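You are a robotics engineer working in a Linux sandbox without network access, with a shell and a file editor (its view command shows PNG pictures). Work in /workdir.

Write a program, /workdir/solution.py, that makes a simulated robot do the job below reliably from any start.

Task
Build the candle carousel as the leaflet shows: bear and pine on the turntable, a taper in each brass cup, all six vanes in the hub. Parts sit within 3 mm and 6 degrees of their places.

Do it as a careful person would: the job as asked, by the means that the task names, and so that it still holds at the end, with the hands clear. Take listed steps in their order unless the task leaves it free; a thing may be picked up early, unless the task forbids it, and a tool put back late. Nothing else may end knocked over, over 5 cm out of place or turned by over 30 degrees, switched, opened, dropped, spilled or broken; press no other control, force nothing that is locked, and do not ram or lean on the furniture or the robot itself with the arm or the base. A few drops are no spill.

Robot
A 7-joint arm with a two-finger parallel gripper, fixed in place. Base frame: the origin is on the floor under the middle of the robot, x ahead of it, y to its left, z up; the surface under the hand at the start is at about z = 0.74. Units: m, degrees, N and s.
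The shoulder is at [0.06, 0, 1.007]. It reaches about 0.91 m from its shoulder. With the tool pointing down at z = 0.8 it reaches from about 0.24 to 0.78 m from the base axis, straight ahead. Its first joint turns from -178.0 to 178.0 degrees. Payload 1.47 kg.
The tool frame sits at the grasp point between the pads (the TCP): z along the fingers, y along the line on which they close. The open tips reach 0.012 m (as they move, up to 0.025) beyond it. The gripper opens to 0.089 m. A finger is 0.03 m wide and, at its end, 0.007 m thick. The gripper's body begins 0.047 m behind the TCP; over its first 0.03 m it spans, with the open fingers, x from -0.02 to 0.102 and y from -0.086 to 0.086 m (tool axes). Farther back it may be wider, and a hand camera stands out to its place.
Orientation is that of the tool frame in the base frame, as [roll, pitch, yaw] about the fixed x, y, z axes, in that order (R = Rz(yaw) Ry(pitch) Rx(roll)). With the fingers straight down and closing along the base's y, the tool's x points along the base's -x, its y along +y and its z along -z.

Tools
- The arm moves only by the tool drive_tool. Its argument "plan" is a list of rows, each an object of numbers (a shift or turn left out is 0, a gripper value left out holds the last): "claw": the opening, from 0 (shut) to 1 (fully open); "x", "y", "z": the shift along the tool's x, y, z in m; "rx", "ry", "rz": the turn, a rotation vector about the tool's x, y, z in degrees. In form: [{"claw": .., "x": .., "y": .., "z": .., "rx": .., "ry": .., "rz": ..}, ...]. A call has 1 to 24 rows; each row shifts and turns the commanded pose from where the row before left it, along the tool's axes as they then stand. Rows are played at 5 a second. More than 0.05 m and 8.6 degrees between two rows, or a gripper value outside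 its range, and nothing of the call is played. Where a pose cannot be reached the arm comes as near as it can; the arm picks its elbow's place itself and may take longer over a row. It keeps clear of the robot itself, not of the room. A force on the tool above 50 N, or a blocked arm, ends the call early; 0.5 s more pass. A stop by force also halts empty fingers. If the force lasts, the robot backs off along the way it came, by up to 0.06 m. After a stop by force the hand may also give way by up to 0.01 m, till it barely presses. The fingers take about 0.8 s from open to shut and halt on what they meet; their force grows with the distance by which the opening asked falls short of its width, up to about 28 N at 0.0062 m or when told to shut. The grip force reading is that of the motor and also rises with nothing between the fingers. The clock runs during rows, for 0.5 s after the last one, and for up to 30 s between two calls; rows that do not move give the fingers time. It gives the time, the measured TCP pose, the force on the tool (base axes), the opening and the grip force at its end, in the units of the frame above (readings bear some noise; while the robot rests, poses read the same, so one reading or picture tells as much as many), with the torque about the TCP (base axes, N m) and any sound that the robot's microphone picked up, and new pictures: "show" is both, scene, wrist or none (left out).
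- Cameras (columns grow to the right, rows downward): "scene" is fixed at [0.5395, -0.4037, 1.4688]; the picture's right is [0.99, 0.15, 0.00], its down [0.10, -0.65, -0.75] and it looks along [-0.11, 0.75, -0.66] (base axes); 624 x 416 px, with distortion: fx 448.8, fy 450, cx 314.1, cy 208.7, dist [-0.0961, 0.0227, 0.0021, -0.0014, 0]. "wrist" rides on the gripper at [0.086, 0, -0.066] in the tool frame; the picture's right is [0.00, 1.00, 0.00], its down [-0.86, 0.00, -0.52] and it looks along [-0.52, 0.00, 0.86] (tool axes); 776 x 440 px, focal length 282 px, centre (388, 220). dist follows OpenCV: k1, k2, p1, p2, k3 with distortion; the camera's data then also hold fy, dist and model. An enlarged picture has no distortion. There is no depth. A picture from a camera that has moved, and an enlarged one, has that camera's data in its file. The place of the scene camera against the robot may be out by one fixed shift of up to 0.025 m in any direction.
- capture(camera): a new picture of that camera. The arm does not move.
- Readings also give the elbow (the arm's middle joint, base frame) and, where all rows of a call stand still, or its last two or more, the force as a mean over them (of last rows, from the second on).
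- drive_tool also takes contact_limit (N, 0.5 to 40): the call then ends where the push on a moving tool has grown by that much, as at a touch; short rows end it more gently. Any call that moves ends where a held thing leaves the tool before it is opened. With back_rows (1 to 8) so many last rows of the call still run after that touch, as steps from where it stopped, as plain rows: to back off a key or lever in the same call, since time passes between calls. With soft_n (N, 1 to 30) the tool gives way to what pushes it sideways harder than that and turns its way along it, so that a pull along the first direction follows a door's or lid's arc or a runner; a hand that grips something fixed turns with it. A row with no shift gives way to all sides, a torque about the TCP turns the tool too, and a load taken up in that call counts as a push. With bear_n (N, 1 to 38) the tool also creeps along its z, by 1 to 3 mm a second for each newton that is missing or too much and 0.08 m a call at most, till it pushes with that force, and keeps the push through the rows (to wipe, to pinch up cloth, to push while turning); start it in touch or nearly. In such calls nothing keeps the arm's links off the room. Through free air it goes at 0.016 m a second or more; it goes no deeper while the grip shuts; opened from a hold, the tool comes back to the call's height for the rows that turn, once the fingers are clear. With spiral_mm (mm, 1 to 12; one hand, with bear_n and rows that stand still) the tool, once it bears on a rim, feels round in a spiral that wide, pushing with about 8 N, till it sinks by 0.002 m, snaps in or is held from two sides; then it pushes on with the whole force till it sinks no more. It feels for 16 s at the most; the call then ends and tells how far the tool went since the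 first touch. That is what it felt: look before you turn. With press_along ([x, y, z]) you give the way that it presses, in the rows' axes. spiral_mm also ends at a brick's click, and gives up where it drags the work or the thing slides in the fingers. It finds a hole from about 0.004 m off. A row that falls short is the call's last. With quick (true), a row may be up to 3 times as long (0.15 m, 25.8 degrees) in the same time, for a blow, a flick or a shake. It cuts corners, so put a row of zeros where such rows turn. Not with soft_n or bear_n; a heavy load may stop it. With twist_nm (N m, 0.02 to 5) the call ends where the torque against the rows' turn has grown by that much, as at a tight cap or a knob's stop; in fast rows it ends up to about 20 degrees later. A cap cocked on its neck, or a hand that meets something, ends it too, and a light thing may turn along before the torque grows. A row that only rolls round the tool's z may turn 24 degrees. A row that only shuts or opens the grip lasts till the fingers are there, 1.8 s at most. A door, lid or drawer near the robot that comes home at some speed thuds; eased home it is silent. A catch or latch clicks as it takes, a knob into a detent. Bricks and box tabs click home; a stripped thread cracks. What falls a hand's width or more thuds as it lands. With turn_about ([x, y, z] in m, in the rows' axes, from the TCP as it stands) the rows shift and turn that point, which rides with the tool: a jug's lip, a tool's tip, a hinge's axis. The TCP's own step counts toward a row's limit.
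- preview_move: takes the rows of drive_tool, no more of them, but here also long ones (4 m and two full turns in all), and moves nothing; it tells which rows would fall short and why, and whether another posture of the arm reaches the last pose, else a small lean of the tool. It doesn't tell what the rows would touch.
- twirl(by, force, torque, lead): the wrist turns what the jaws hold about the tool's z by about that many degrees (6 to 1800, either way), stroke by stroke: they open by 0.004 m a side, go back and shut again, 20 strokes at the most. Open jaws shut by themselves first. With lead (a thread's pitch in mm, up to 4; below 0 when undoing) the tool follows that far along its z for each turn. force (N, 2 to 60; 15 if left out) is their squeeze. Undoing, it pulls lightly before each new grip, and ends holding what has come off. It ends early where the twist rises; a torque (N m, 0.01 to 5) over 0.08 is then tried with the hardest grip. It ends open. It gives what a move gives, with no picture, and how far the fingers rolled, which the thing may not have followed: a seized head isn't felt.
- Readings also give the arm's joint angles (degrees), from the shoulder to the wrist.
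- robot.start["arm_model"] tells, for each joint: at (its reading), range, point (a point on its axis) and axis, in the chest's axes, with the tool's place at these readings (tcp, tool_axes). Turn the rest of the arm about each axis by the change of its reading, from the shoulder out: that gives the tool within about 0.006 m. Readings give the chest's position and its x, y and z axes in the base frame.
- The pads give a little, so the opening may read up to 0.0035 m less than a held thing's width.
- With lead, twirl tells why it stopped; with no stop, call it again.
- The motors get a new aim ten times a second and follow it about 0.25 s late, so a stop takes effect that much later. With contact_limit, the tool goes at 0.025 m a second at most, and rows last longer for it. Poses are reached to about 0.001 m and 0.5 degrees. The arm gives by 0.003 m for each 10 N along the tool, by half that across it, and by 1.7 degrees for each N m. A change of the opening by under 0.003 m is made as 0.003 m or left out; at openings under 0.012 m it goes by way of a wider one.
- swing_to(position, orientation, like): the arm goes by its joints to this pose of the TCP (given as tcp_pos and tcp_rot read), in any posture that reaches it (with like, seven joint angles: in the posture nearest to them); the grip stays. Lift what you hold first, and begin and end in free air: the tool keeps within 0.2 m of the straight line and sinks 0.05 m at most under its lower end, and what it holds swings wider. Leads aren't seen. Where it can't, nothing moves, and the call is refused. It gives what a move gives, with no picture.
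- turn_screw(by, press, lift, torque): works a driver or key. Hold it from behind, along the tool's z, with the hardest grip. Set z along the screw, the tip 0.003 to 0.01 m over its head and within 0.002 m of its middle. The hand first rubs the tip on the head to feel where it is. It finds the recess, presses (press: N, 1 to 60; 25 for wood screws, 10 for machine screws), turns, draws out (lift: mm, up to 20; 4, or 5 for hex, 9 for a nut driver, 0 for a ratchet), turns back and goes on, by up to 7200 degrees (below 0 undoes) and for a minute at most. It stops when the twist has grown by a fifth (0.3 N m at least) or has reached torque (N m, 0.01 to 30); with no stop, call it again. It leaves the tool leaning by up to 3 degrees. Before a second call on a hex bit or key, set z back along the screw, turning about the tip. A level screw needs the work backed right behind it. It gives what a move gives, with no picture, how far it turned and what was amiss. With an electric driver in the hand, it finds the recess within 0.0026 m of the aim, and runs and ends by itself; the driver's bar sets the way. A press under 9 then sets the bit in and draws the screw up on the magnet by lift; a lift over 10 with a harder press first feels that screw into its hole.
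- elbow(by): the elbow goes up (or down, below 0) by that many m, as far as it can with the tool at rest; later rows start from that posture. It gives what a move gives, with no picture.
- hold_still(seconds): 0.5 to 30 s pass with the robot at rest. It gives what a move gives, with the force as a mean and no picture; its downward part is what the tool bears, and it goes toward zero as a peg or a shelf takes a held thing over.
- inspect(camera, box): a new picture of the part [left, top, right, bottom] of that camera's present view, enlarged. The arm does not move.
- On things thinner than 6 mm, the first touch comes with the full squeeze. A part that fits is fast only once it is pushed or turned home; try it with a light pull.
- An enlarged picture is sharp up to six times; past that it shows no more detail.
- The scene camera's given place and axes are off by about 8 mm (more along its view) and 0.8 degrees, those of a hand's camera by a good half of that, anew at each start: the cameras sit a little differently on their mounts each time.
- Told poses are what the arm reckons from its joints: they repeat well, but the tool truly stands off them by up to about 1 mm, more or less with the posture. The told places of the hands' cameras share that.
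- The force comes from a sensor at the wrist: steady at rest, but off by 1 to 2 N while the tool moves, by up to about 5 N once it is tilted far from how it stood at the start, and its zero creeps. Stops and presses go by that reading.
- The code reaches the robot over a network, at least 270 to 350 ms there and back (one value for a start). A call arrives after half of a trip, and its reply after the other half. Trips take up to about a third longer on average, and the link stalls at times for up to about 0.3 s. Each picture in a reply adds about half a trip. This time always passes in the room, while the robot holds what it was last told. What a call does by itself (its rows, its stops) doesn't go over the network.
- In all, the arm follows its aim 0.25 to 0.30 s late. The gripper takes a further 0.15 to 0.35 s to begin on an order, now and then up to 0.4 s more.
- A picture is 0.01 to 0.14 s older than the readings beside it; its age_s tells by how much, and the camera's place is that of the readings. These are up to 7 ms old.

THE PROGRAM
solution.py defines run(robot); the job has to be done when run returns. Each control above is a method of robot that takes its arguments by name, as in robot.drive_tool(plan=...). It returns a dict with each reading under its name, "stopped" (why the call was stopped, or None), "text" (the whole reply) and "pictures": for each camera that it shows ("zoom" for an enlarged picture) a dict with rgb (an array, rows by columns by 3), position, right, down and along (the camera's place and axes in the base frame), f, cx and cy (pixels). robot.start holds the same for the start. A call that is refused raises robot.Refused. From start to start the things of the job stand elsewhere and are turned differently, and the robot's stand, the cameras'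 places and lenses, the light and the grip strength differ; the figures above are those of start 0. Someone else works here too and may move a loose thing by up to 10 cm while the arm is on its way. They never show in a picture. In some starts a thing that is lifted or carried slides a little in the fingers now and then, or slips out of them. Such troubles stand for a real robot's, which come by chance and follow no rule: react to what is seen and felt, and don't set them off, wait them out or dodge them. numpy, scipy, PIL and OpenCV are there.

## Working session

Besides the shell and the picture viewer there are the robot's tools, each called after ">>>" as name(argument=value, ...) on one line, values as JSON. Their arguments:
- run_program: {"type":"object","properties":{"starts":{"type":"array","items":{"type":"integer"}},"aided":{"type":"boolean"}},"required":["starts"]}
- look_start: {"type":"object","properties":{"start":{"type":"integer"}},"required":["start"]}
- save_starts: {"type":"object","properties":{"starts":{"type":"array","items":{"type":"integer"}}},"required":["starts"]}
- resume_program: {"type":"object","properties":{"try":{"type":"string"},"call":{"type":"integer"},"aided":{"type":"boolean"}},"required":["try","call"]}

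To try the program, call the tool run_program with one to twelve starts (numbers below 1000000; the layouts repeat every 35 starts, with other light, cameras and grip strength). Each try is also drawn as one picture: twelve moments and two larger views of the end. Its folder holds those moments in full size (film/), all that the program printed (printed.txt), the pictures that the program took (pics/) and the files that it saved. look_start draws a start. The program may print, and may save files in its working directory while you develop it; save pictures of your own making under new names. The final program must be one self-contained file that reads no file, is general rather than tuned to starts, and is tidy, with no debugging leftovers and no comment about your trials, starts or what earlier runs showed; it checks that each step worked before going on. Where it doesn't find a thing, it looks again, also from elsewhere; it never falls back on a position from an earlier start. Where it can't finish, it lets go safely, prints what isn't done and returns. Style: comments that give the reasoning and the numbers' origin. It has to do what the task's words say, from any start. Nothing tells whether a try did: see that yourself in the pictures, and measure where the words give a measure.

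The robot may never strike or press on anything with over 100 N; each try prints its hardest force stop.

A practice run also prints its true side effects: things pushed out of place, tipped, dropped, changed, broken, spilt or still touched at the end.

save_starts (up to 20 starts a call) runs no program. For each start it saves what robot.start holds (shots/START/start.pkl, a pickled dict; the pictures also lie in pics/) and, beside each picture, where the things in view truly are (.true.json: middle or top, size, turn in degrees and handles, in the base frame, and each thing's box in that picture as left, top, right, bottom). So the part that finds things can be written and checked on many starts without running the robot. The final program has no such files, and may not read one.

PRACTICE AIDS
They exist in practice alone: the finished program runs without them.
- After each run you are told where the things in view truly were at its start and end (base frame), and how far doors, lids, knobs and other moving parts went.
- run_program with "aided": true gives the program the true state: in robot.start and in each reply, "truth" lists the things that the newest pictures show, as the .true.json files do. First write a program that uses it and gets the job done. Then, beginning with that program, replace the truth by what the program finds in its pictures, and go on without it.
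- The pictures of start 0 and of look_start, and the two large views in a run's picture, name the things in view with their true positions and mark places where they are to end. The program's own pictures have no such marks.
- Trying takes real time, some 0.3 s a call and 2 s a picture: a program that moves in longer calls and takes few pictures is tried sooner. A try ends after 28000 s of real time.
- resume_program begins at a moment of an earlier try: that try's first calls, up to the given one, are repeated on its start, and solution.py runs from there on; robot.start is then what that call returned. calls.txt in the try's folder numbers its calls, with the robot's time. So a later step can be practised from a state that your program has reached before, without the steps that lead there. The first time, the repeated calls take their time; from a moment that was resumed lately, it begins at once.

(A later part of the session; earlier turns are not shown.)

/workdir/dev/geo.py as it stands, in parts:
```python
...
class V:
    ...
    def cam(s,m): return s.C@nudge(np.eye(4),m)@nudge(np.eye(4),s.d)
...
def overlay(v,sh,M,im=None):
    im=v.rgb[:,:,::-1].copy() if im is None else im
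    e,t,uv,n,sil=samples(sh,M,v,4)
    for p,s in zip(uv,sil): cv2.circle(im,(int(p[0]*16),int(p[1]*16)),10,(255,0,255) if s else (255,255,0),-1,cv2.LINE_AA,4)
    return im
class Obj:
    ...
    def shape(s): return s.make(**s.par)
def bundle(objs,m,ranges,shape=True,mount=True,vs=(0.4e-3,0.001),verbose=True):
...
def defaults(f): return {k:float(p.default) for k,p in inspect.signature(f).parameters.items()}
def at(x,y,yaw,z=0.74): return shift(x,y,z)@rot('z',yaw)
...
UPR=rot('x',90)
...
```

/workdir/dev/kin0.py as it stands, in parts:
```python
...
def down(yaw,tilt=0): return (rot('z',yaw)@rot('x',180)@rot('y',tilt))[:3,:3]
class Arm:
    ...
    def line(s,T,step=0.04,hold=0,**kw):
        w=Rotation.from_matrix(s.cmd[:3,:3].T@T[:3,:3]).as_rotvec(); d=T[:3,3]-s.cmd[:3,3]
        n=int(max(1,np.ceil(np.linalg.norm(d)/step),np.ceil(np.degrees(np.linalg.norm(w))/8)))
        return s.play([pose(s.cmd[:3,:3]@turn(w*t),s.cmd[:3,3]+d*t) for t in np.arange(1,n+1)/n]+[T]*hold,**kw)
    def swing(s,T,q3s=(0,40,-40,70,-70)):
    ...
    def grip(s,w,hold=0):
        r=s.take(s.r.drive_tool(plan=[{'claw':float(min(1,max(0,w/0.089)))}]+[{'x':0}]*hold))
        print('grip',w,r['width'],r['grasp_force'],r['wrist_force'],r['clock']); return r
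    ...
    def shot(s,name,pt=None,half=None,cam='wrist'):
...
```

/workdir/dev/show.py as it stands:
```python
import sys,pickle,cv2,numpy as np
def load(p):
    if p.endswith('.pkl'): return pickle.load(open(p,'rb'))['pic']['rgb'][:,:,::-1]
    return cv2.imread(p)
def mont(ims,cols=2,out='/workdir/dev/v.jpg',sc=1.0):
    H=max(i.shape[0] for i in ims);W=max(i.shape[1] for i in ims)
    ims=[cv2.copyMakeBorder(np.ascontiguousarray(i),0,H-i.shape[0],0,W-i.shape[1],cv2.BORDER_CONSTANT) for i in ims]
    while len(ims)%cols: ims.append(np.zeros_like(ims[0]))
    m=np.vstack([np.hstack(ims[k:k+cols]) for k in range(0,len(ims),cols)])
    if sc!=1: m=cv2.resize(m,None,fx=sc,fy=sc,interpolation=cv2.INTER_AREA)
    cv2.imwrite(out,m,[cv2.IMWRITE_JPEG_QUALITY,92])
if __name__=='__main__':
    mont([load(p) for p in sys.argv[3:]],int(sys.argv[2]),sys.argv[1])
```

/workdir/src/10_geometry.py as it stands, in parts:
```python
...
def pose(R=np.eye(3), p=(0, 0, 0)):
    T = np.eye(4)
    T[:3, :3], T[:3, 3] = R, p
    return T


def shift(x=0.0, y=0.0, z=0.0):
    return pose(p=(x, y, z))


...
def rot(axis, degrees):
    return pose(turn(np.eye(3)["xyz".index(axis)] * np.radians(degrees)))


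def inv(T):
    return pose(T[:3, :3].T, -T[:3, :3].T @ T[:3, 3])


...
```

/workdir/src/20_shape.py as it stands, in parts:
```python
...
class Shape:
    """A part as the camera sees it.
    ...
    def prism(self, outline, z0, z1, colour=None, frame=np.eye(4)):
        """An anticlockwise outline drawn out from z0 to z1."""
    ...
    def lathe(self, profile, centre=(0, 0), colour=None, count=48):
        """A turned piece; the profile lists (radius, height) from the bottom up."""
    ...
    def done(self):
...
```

View /workdir/dev/v2.jpg

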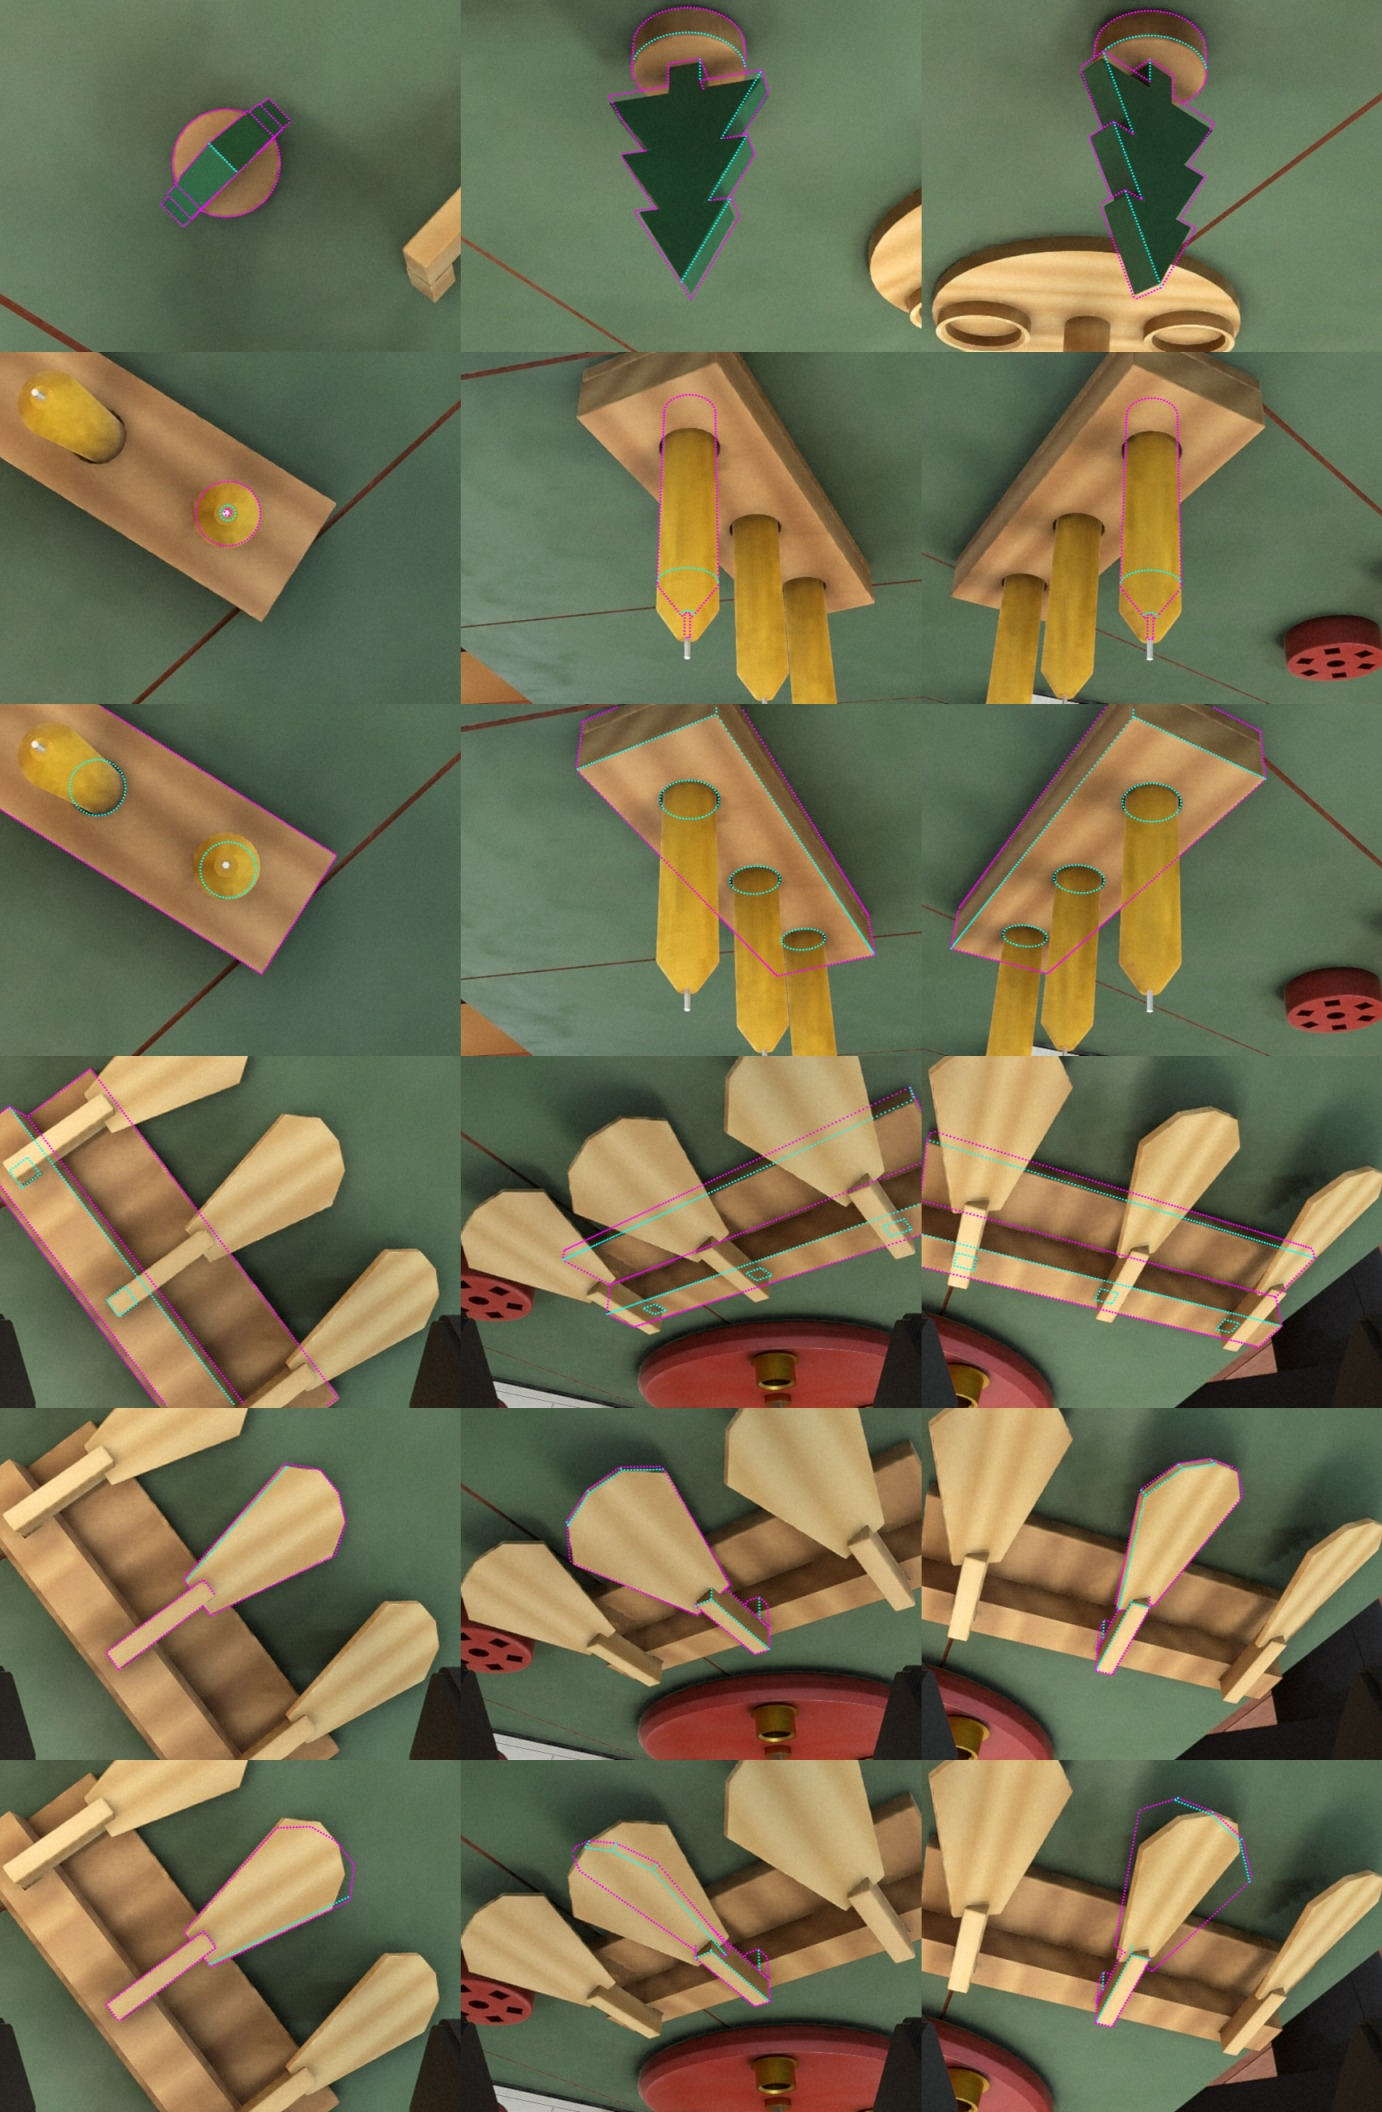

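View /workdir/dev/v3.jpg

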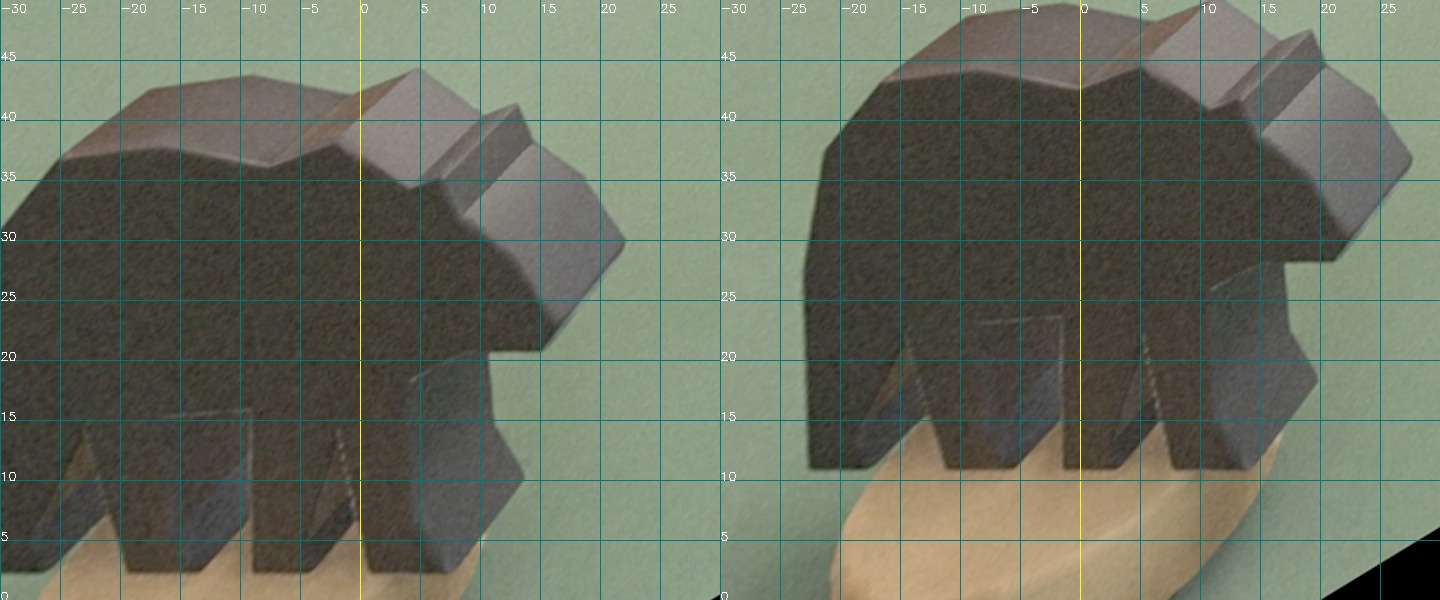

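```bash
cd /workdir/dev && cat >> geo.py <<'EOF'
BO=[(-22.6,10.5),(-17.7,10.5),(-14.6,22),(-11.1,10.5),(-5.5,10.5),(-8.5,23),(-1.5,23.3),(-1.4,10.5),(3,10.5),(5.3,22),(7.7,10.5),(13.7,10.5),(11.5,16),(11,26),(15,28),(21.2,28),(22.3,30),(19.5,35),(15,38.5),(13.5,41.4),(11,40.7),(5,44),(0,42.3),(-8.5,43.9),(-16.5,42.9),(-21.3,37.2),(-23,27.2)]
BP={'r':14.,'h':10.,'t':4.,**{f'{c}{i}':float(p[k]+(3.7 if k==0 else 0)) for i,p in enumerate(BO) for k,c in enumerate('xz')}}
def bear(**p): return Shape('wood').lathe([(p['r'],0),(p['r'],p['h'])]).prism([(p[f'x{i}'],p[f'z{i}']) for i in range(len(BO))],-p['t'],p['t'],'black',UPR).done()
def leaflet(a=210,b0=-96.5,b1=96.5,bt=50,H=265):
    return Shape('white').prism([(b0,0),(b1,0),(bt,H)],-a,a,frame=pose(np.array([[0,0,1],[1,0,0],[0,1,0.]]))).done()
EOF
cat > g2.py <<'EOF'
from geo import *
R='/workdir/runs/008_start0/'
m=np.r_[2.03e-3,4.59e-3,-2.77e-3,np.radians([-.087,-.176,-.193])]
P=Obj(pine,{**defaults(pine),'h':10,'z0':17,'z1':34,'z2':49,'w3':10.5},at(0.142,0.605,31),[R+'pine_*.pkl'],defaults(pine),(0,1,2,5))
Ta=Obj(taper,{**defaults(taper),'h':75,'h2':85,'r2':3,'H':91},at(0.675,0.023,0,0.746),[R+'taper_*.pkl'],defaults(taper),(0,1,3,4))
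Bl=Obj(block,defaults(block),at(0.702,0.071,60),[R+'taper_*.pkl',R+'survey[23].pkl'],['h','r','d','b'])
Ho=Obj(holder,{**defaults(holder),'r0':-25,'r1':-5,'hx':-15},at(0.436,0.13,-40),[R+'vh_*.pkl',R+'survey[23].pkl',R+'base_*.pkl'],defaults(holder))
Ho2=Obj(holder,{**defaults(holder),'r0':-25,'r1':-5,'hx':-15},at(0.17,0.416,136),[R+'vl2_*.pkl',R+'survey[01].pkl',R+'base_*.pkl'],defaults(holder))
c=shift(-0.0515,0,-0.003)
Vh=Obj(vane,defaults(vane),at(0.466,0.105,-40,0.763)@rot('y',5)@c,[R+'vh_*.pkl'],set(defaults(vane))-{'x0','sh'},range(6))
V1=Obj(vane,defaults(vane),at(0.229,0.596,32,0.747)@rot('y',8)@rot('x',-31)@c,[R+'vl_*.pkl'],set(defaults(vane))-{'x0','bz'},range(6))
V2=Obj(vane,defaults(vane),at(0.05,0.469,-83,0.747)@rot('y',8)@rot('x',-31)@c,[R+'vl2_*.pkl'],set(defaults(vane))-{'x0','bz'},range(6))
Be=Obj(bear,dict(BP),at(0.301,0.696,-132)@shift(-0.0037),[R+'bear_*.pkl'],BP,(0,1,5))
Le=Obj(leaflet,defaults(leaflet),at(0.627,0.488,-29),[R+'survey[0123].pkl'],['bt'],(0,1,5))
Os=[P,Ta,Bl,Ho,Ho2,Vh,V1,V2,Be,Le]
bundle(Os,m,[25,15,12,8],shape=False,mount=False,verbose=False)
bundle(Os,m,[8,6,5,4,3,3,2,2],mount=False)
mont([overlay(v,o.shape(),inv(v.cam(m))@o.T)[:,100:676] for o in (V1,V2,Be,Le) for v in o.views[0:3]],3,'/workdir/dev/v2.jpg',0.8)
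EOF
time python3 g2.py
```

```text
mount [ 2.03  4.59 -2.77] [-0.087 -0.176 -0.193] res [0.36 0.25 0.26 0.39 0.31 0.19 0.19 0.24 0.19 0.16 0.17 0.2  0.23 0.19
 0.21 0.31 0.17 0.16 0.27 0.29 0.24 0.28 0.18 0.46 0.17 0.31 0.24 0.34
 0.33 0.39 0.3  0.09 0.28 0.22 0.43 0.29 0.16 0.22 0.28 0.31 0.3  0.15
 0.17 0.14 0.17 0.17 0.22 0.3  0.19 0.14 0.15 0.14 0.2  0.25 0.13 0.2
 0.16 0.15 0.17 0.3  0.29 0.37 0.24 0.41 0.22]
pine [141.77 604.71 741.7 ] [ 0.    0.   31.38] {'r': 13.94, 'h': 8.19, 't': 3.86, 'w0': 3.81, 'z0': 16.79, 'w1': 18.81, 'n1': 7.76, 'z1': 32.79, 'w2': 14.8, 'n2': 4.81, 'z2': 48.81, 'w3': 9.8, 'H': 66.36} view mm [0.14 0.13 0.08]
taper [673.78  23.47 746.  ] [-0.11  0.08 -0.  ] {'r': 9.05, 'h': 76.43, 'r2': 3.06, 'h2': 85.4, 'rw': 0.78, 'H': 91.43} view mm [0.14 0.12 0.05]
block [701.23  71.23 740.  ] [ 0.    0.   60.05] {'h': 21.47, 'r': 10.24, 'd': 55.09, 'b': 25.05} view mm [0.1  0.13 0.2 ]
holder [435.71 129.84 740.  ] [  0.     0.   -39.89] {'x0': -33.42, 'x1': 31.36, 'L': 90.34, 'h': 7.65, 'r0': -25.64, 'r1': -3.45, 'H': 23.86, 'hx': -13.85, 'a': 4.12, 'b': 4.51, 'd': 65.32} view mm [0.21 0.19 0.11]
holder [169.14 416.28 740.  ] [  0.     0.   135.62] {'x0': -33.4, 'x1': 31.12, 'L': 89.79, 'h': 8.07, 'r0': -25.66, 'r1': -3.46, 'H': 24.07, 'hx': -13.61, 'a': 4.13, 'b': 4.23, 'd': 64.94} view mm [0.19 0.17 0.06]
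vane [425.6  138.38 764.73] [ -0.83   5.04 -39.93] {'w0': 9.01, 'b0': 35.97, 'bz': 6.35, 'b3': 107.14, 'pl': 14.26, 'px': 3.97, 'up': -0.21, 'sy': 3.89, 'w1': 23.02, 'py': 3.66, 'x1': 41.76, 'pit': 30.6, 'b1': 92.2, 'b2': 104.14, 'w2': 12.89, 't': 1.39} view mm [0.09 0.15 0.08]
vane [185.99 567.54 753.17] [-31.6    8.88  32.22] {'w0': 9.01, 'b0': 36.19, 'b3': 107.26, 'pl': 11.53, 'px': 4.08, 'up': -0.05, 'sy': 3.73, 'w1': 22.98, 'py': 4.08, 'x1': 41.91, 'pit': 29.57, 'b1': 92.26, 'b2': 104.28, 'w2': 12.97, 't': 1.41, 'sh': 12.02} view mm [0.09 0.12 0.1 ]
vane [ 41.63 520.45 753.28] [-32.15   8.57 -82.43] {'w0': 8.99, 'b0': 36.23, 'b3': 107.29, 'pl': 11.53, 'px': 4.08, 'up': -0.34, 'sy': 3.84, 'w1': 22.97, 'py': 4.01, 'x1': 41.79, 'pit': 30.08, 'b1': 92.26, 'b2': 104.24, 'w2': 13.02, 't': 1.42, 'sh': 11.87} view mm [0.15 0.11 0.1 ]
bear [303.54 699.39 740.  ] [   0.      0.   -132.06] {'r': 14.02, 'h': 9.06, 't': 3.97, 'x0': -18.51, 'z0': 10.17, 'x1': -13.35, 'z1': 10.14, 'x2': -10.42, 'z2': 22.23, 'x3': -7.04, 'z3': 10.12, 'x4': -1.31, 'z4': 10.16, 'x5': -5.5, 'z5': 22.56, 'x6': 2.83, 'z6': 23.19, 'x7': 2.75, 'z7': 10.14, 'x8': 7.37, 'z8': 10.11, 'x9': 8.94, 'z9': 22.23, 'x10': 11.95, 'z10': 10.38, 'x11': 18.27, 'z11': 9.79, 'x12': 15.51, 'z12': 14.18, 'x13': 14.57, 'z13': 25.17, 'x14': 19.41, 'z14': 27.63, 'x15': 25.67, 'z15': 27.39, 'x16': 26.5, 'z16': 29.59, 'x17': 23.08, 'z17': 34.69, 'x18': 18.89, 'z18': 37.83, 'x19': 17.17, 'z19': 40.48, 'x20': 14.71, 'z20': 40.04, 'x21': 9.14, 'z21': 43.97, 'x22': 3.6, 'z22': 41.72, 'x23': -5.0, 'z23': 43.28, 'x24': -13.06, 'z24': 42.26, 'x25': -17.06, 'z25': 36.92, 'x26': -19.07, 'z26': 27.89} view mm [0.08 0.16 0.14]
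leaflet [626.86 490.05 740.  ] [  0.     0.   -29.36] {'bt': 46.72} view mm [0.2  0.11 0.14]
real	0m7.864s
user	0m8.112s
sys	0m0.952s
```

View /workdir/dev/v2.jpg

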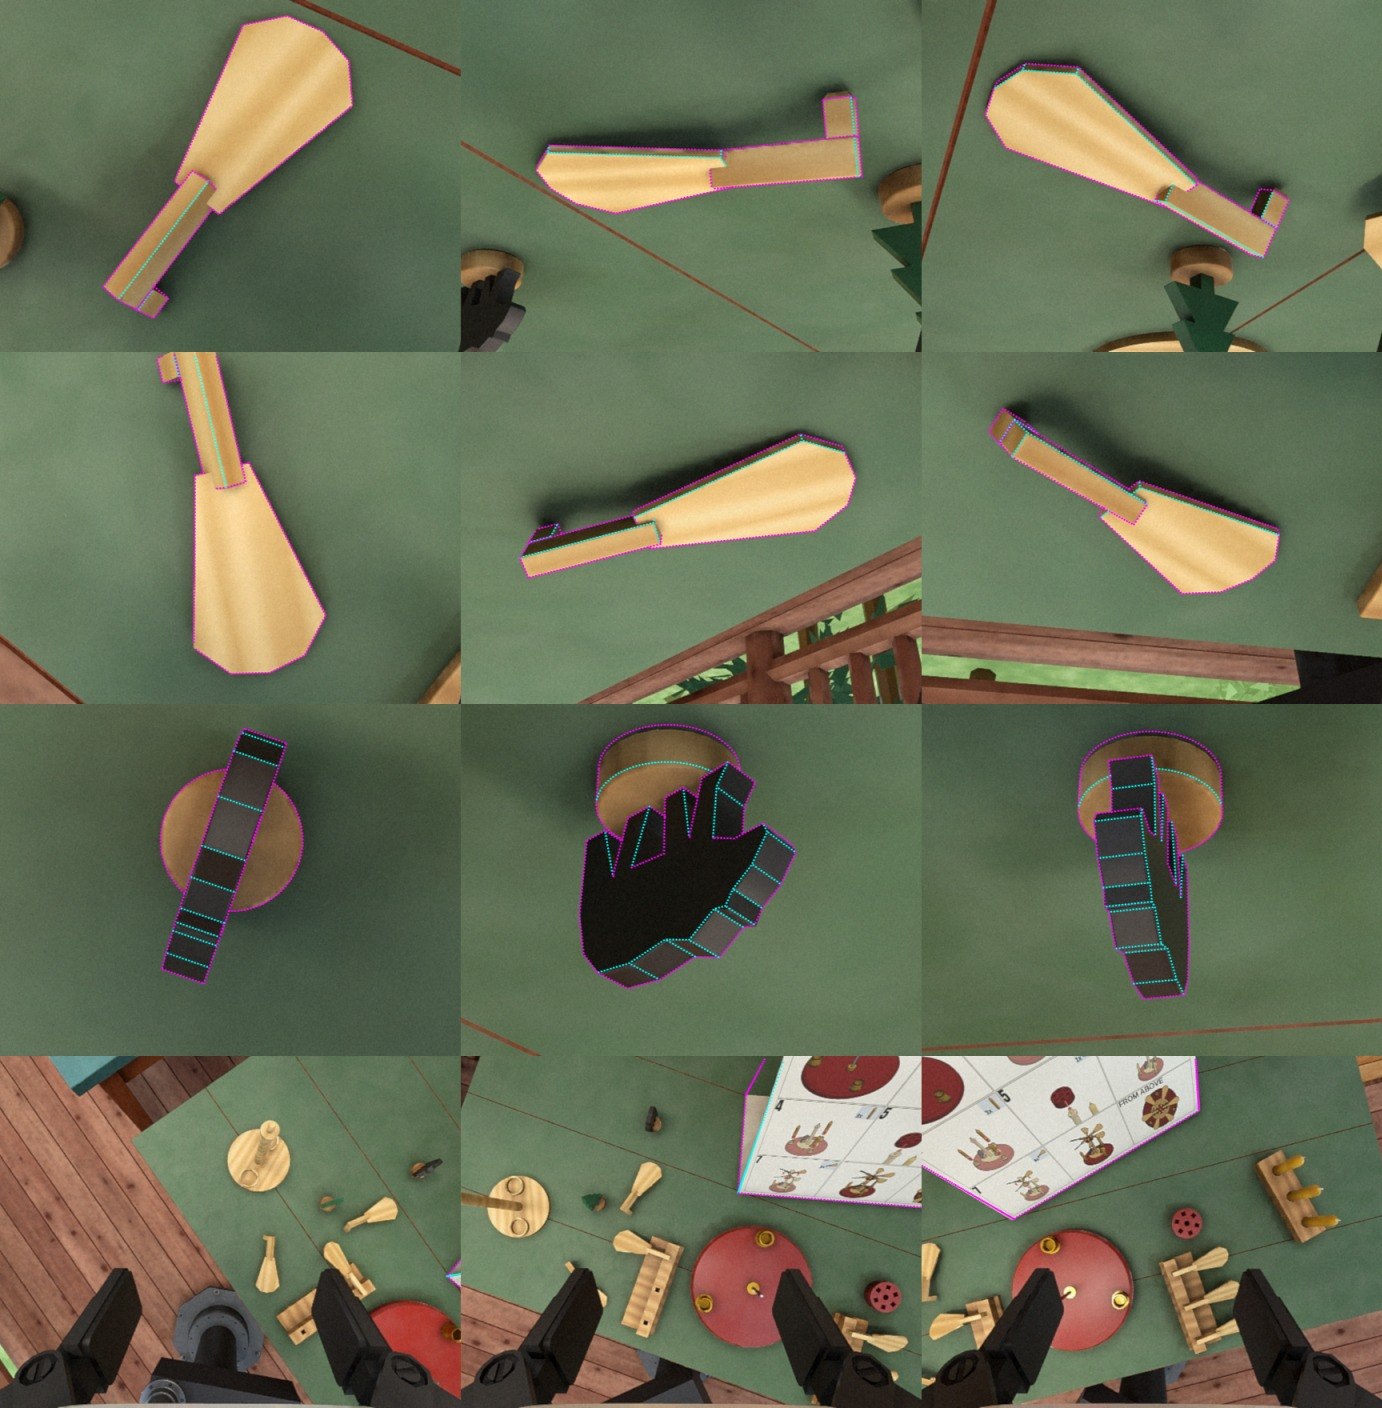

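```bash
cd /workdir
cat > dev/e5.py <<'EOF'
def tipz(w): return 0.012+np.sqrt(0.055**2-(w/2-0.009)**2)-0.04204
def at(x,y,z,yaw): return shift(x/1e3,y/1e3,z/1e3)@rot('z',yaw)
def G(x,z,w,yaw=0,pitch=0): return shift(x/1e3,0,z/1e3)@pose(down(yaw,pitch))@shift(z=-tipz(w))
def up(T,z): return shift(z=z)@T
def run(robot):
    a=Arm(robot)
    def over(T,z=1.0):
        H=T.copy(); H[2,3]=max(z,T[2,3]); 
        c=a.cmd.copy()
        if c[2,3]<z: c[2,3]=z; a.line(c)
        return a.swing(H)
    def pick(O,g,w,z=1.0):
        T=O@g; a.grip(w+0.014); over(T,z); a.line(up(T,0.02)); a.line(T,hold=1,contact_limit=6); a.grip(0,1); a.line(up(T,0.03),step=0.01)
    def place(nm,O,g,w,h,half=0.04,z=1.0):
        T=O@g; over(up(T,h+0.02),z); a.line(up(T,h+0.006),hold=2); a.shot(nm+'_h',O[:3,3]+[0,0,h],half)
        r=a.line(up(T,h-0.004),contact_limit=4); print('  z above',a.T[2,3]-T[2,3])
        if not r['stopped']:
            r=a.line(up(T,-0.003),contact_limit=4); print('  z above',a.T[2,3]-T[2,3])
        print(robot.hold_still(seconds=0.5)['text'].replace('\n',' | '))
        a.shot(nm+'_in',O[:3,3]+[0,0,h],half); a.grip(w+0.008); a.line(a.cmd@shift(z=-0.05)); r=a.shot(nm+'_out')
        print([ (t['name'],t['centre'],t['yaw'],t['tilt']) for t in r['truth'] if t['centre'][2]>0.79 or 'base' in t['name']])
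    B=at(340.7,336.3,740,-37.75)
    g=G(0,137,0.01,20); pick(at(-3.15,664.5,740,71.26),g,0.01,1.02)
    TT=at(340.7,336.3,768,20); place('tt',TT,g,0.01,0.052,0.13,1.08)
    for nm,O,side,zz in(('pine',at(141.8,604.7,740,31.4),1,36),('bear',at(303.5,699.4,740,-132),-1,26)):
        g=G(0,zz,0.008,0 if nm=='pine' else 180,40); pick(O,g,0.008,0.95)
        place(nm,TT@shift(0.039*side,0,0.006)@rot('z',-90*side),g,0.008,0.006,0.05,1.05)
    for k in range(3):
        g=G(0,52,0.018); O=at(701.2,71.2,746,60.05)@shift(0.055*(k-1))@rot('z',-60)
        pick(O,g,0.018,0.92); place('taper%d'%k,B@rot('z',90+120*k)@shift(0.0942,0,0.025)@rot('z',(60,-60,60)[k]),g,0.018,0.015,0.05,1.05)
    g=G(0,4,0.056); pick(at(560.3,213.5,740,50.75),g,0.056,0.92)
    HB=at(340.7,336.3,768+135,15); place('hub',HB,g,0.056,0.016,0.04,1.02)
    g=G(19,2,0.008,180)
    V=shift(0.4256,0.1384,0.7647)@rot('z',-39.9)@rot('y',5)
    for k,O in enumerate([V,V@shift(y=0.065),shift(0.186,0.5675,0.7532)@rot('z',32.2)@rot('y',8.8)@rot('x',-31.8)]):
        pick(O,g,0.008,0.95); place('vane%d'%k,HB@rot('z',(120,240,0)[k]+60)@shift(0.0191,0,0.018),g,0.008,0.013,0.03,1.02)
EOF
cat dev/kin0.py dev/e5.py > solution.py
```

```text
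(no output)
```

>>> run_program(starts=[0], aided=true)

```text
start 0: the program ran to its end; ended at 274 s after 174 calls; force stops 0; side effects: none; picture: runs/009_start0/film.png
truly, at the start (base frame, m): carousel base middle [0.341, 0.336, 0.779], turned -38.0 degrees; carousel turntable middle [-0.003, 0.664, 0.815], turned 71.0 degrees; fretwork bear middle [0.301, 0.696, 0.762], turned -132.0 degrees; fretwork pine middle [0.142, 0.605, 0.774], turned 31.0 degrees; beeswax taper middle [0.675, 0.023, 0.788], turned -30.0 degrees; beeswax taper middle [0.702, 0.071, 0.788], turned -30.0 degrees; beeswax taper middle [0.73, 0.119, 0.788], turned -30.0 degrees; vane hub middle [0.561, 0.213, 0.749], turned 51.0 degrees; carousel vane middle [0.05, 0.469, 0.747], turned -83.0 degrees; carousel vane middle [0.229, 0.596, 0.747], turned 32.0 degrees; carousel vane middle [0.188, 0.49, 0.763], turned 136.0 degrees; carousel vane middle [0.424, 0.055, 0.763], turned -40.0 degrees; carousel vane middle [0.466, 0.105, 0.763], turned -40.0 degrees; carousel vane middle [0.508, 0.155, 0.763], turned -40.0 degrees; vane holder middle [0.17, 0.416, 0.752], turned 136.0 degrees
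truly, at the end (base frame, m): carousel base middle [0.394, 0.334, 0.779], turned -31.0 degrees; carousel turntable middle [0.393, 0.335, 0.844], turned 45.0 degrees; fretwork bear middle [0.363, 0.308, 0.796], turned 143.0 degrees; fretwork pine middle [0.422, 0.363, 0.808], turned -49.0 degrees; beeswax taper middle [0.398, 0.412, 0.805], turned 82.0 degrees; beeswax taper middle [0.247, 0.351, 0.782], turned 90.0 degrees; beeswax taper middle [0.377, 0.249, 0.805], turned -37.0 degrees; vane hub middle [0.344, 0.359, 0.782], turned 48.0 degrees; carousel vane middle [0.05, 0.469, 0.747], turned -83.0 degrees; carousel vane middle [0.229, 0.596, 0.747], turned 32.0 degrees; carousel vane middle [0.188, 0.49, 0.763], turned 136.0 degrees; carousel vane middle [0.424, 0.055, 0.763], turned -40.0 degrees; carousel vane middle [0.307, 0.229, 0.764], turned -163.0 degrees; carousel vane middle [0.438, 0.239, 0.799], turned 137.0 degrees; vane holder middle [0.17, 0.416, 0.752], turned 136.0 degrees; carousel leaflet middle [0.627, 0.488, 0.873], turned -29.0 degrees
844], 45.0, 1), ('fretwork bear', [0.363, 0.308, 0.796], 143.0, 1), ('fretwork pine', [0.422, 0.363, 0.808], -49.0, 1), ('beeswax taper', [0.398, 0.412, 0.805], 82.0, 0), ('beeswax taper', [0.377, 0.249, 0.805], -37.0, 0), ('carousel vane', [0.438, 0.239, 0.799], 137.0, 139)]
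grip 0.022 0.0221 0.2 [0.2, 0.0, 0.4] 248.6
no ik [0.1973231 0.5912777 0.95     ]
go [0.1973 0.5913 0.7927] err [ 5.6 -9.5  7. ] deg 2.73 t 252.1 F [-0.9, 0.6, -0.2] [82.1, 74.6, -0.5, 26.3, -13.2, 108.0, -131.1]
go [0.1973 0.5913 0.7727] err [ 4.8 -9.3 22.9] deg 2.21 t 253.1 F [-1.3, 0.1, -0.1] [82.4, 74.2, -0.8, 27.7, -13.0, 107.0, -131.3]
grip 0 0.0 22.6 [-1.1, 0.2, 0.0] 254.9
go [0.1973 0.5913 0.8027] err [ 4.1 -9.4 -6.1] deg 2.22 t 256.0 F [-1.3, 0.3, 0.1] [82.5, 76.0, -1.3, 24.4, -12.7, 108.6, -131.6]
go [0.2014 0.5819 1.02  ] err [  -0.3   -1.3 -199.1] deg 0.13 t 257.0 F [-1.5, 0.1, 0.1] [82.5, 73.0, -1.1, 25.9, -13.0, 110.0, -131.9]
swing [0.3506 0.3731 1.02  ] [-0.1  0.2  0. ] [ 52.  -1.   0. 109.  -0.  72. 157.] [56.1, -1.0, -4.1, 109.3, 0.3, 71.7, 156.8] 263.7
go [0.3506 0.3731 0.9667] err [-0.3  0.1  0.4] deg 0.20 t 265.3 F [0.2, -0.1, 0.4] [55.7, 0.7, -3.5, 116.2, 0.0, 63.1, 156.9]
go [0.3506 0.3731 0.9567] err [ 0.  -0.   0.3] deg 0.20 t 267.0 F [0.1, -0.2, 0.5] [55.6, 1.2, -3.5, 117.2, 0.1, 61.5, 156.9]
  z above 0.00926774424948329
go [0.3506 0.3731 0.9447] err [-0.3 -0.   0.6] deg 0.20 t 268.3 F [0.0, 0.0, 0.4] [55.4, 1.9, -3.4, 118.5, 0.1, 59.6, 156.9]
  z above -0.002432255750516643
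clock: 269.6 | tcp_pos: [0.3503, 0.373, 0.9453] | tcp_rot: [180.0, 0.1, -104.8] | wrist_force: [0.1, 0.0, 0.4] | mean force: [0.08, -0.11, 0.4] | torque: [0.0, 0.03, 0.01] | width: 0.0 | grasp_force: 22.6 | joint angles: [55.5, 1.8, -3.4, 118.6, 0.1, 59.5, 156.9] | elbow: [0.0981, 0.0491, 1.2978] | chest position: [0.0001, -0.0, 1.0067] | chest axes: [[1.0, 0.0, 0.0], [0.0, 1.0, 0.0], [0.0, 0.0, 1.0]]
grip 0.016 0.0161 0.0 [0.1, 0.0, 0.5] 271.6
go [0.3506 0.3731 0.9947] err [-0.1 -0.6  0.5] deg 0.17 t 272.9 F [0.0, 0.0, -0.1] [55.0, -0.6, -2.9, 112.9, -0.1, 67.5, 156.9]
[('carousel base', [0.394, 0.334, 0.779], -31.0, 0), ('carousel turntable', [0.393, 0.335, 0.844], 45.0, 1), ('fretwork bear', [0.363, 0.308, 0.796], 143.0, 1), ('fretwork pine', [0.422, 0.363, 0.808], -49.0, 1), ('beeswax taper', [0.398, 0.412, 0.805], 82.0, 0), ('beeswax taper', [0.377, 0.249, 0.805], -37.0, 0), ('carousel vane', [0.438, 0.239, 0.799], 137.0, 139), ('carousel leaflet', [0.627, 0.488, 0.873], -29.0, 0)]
```

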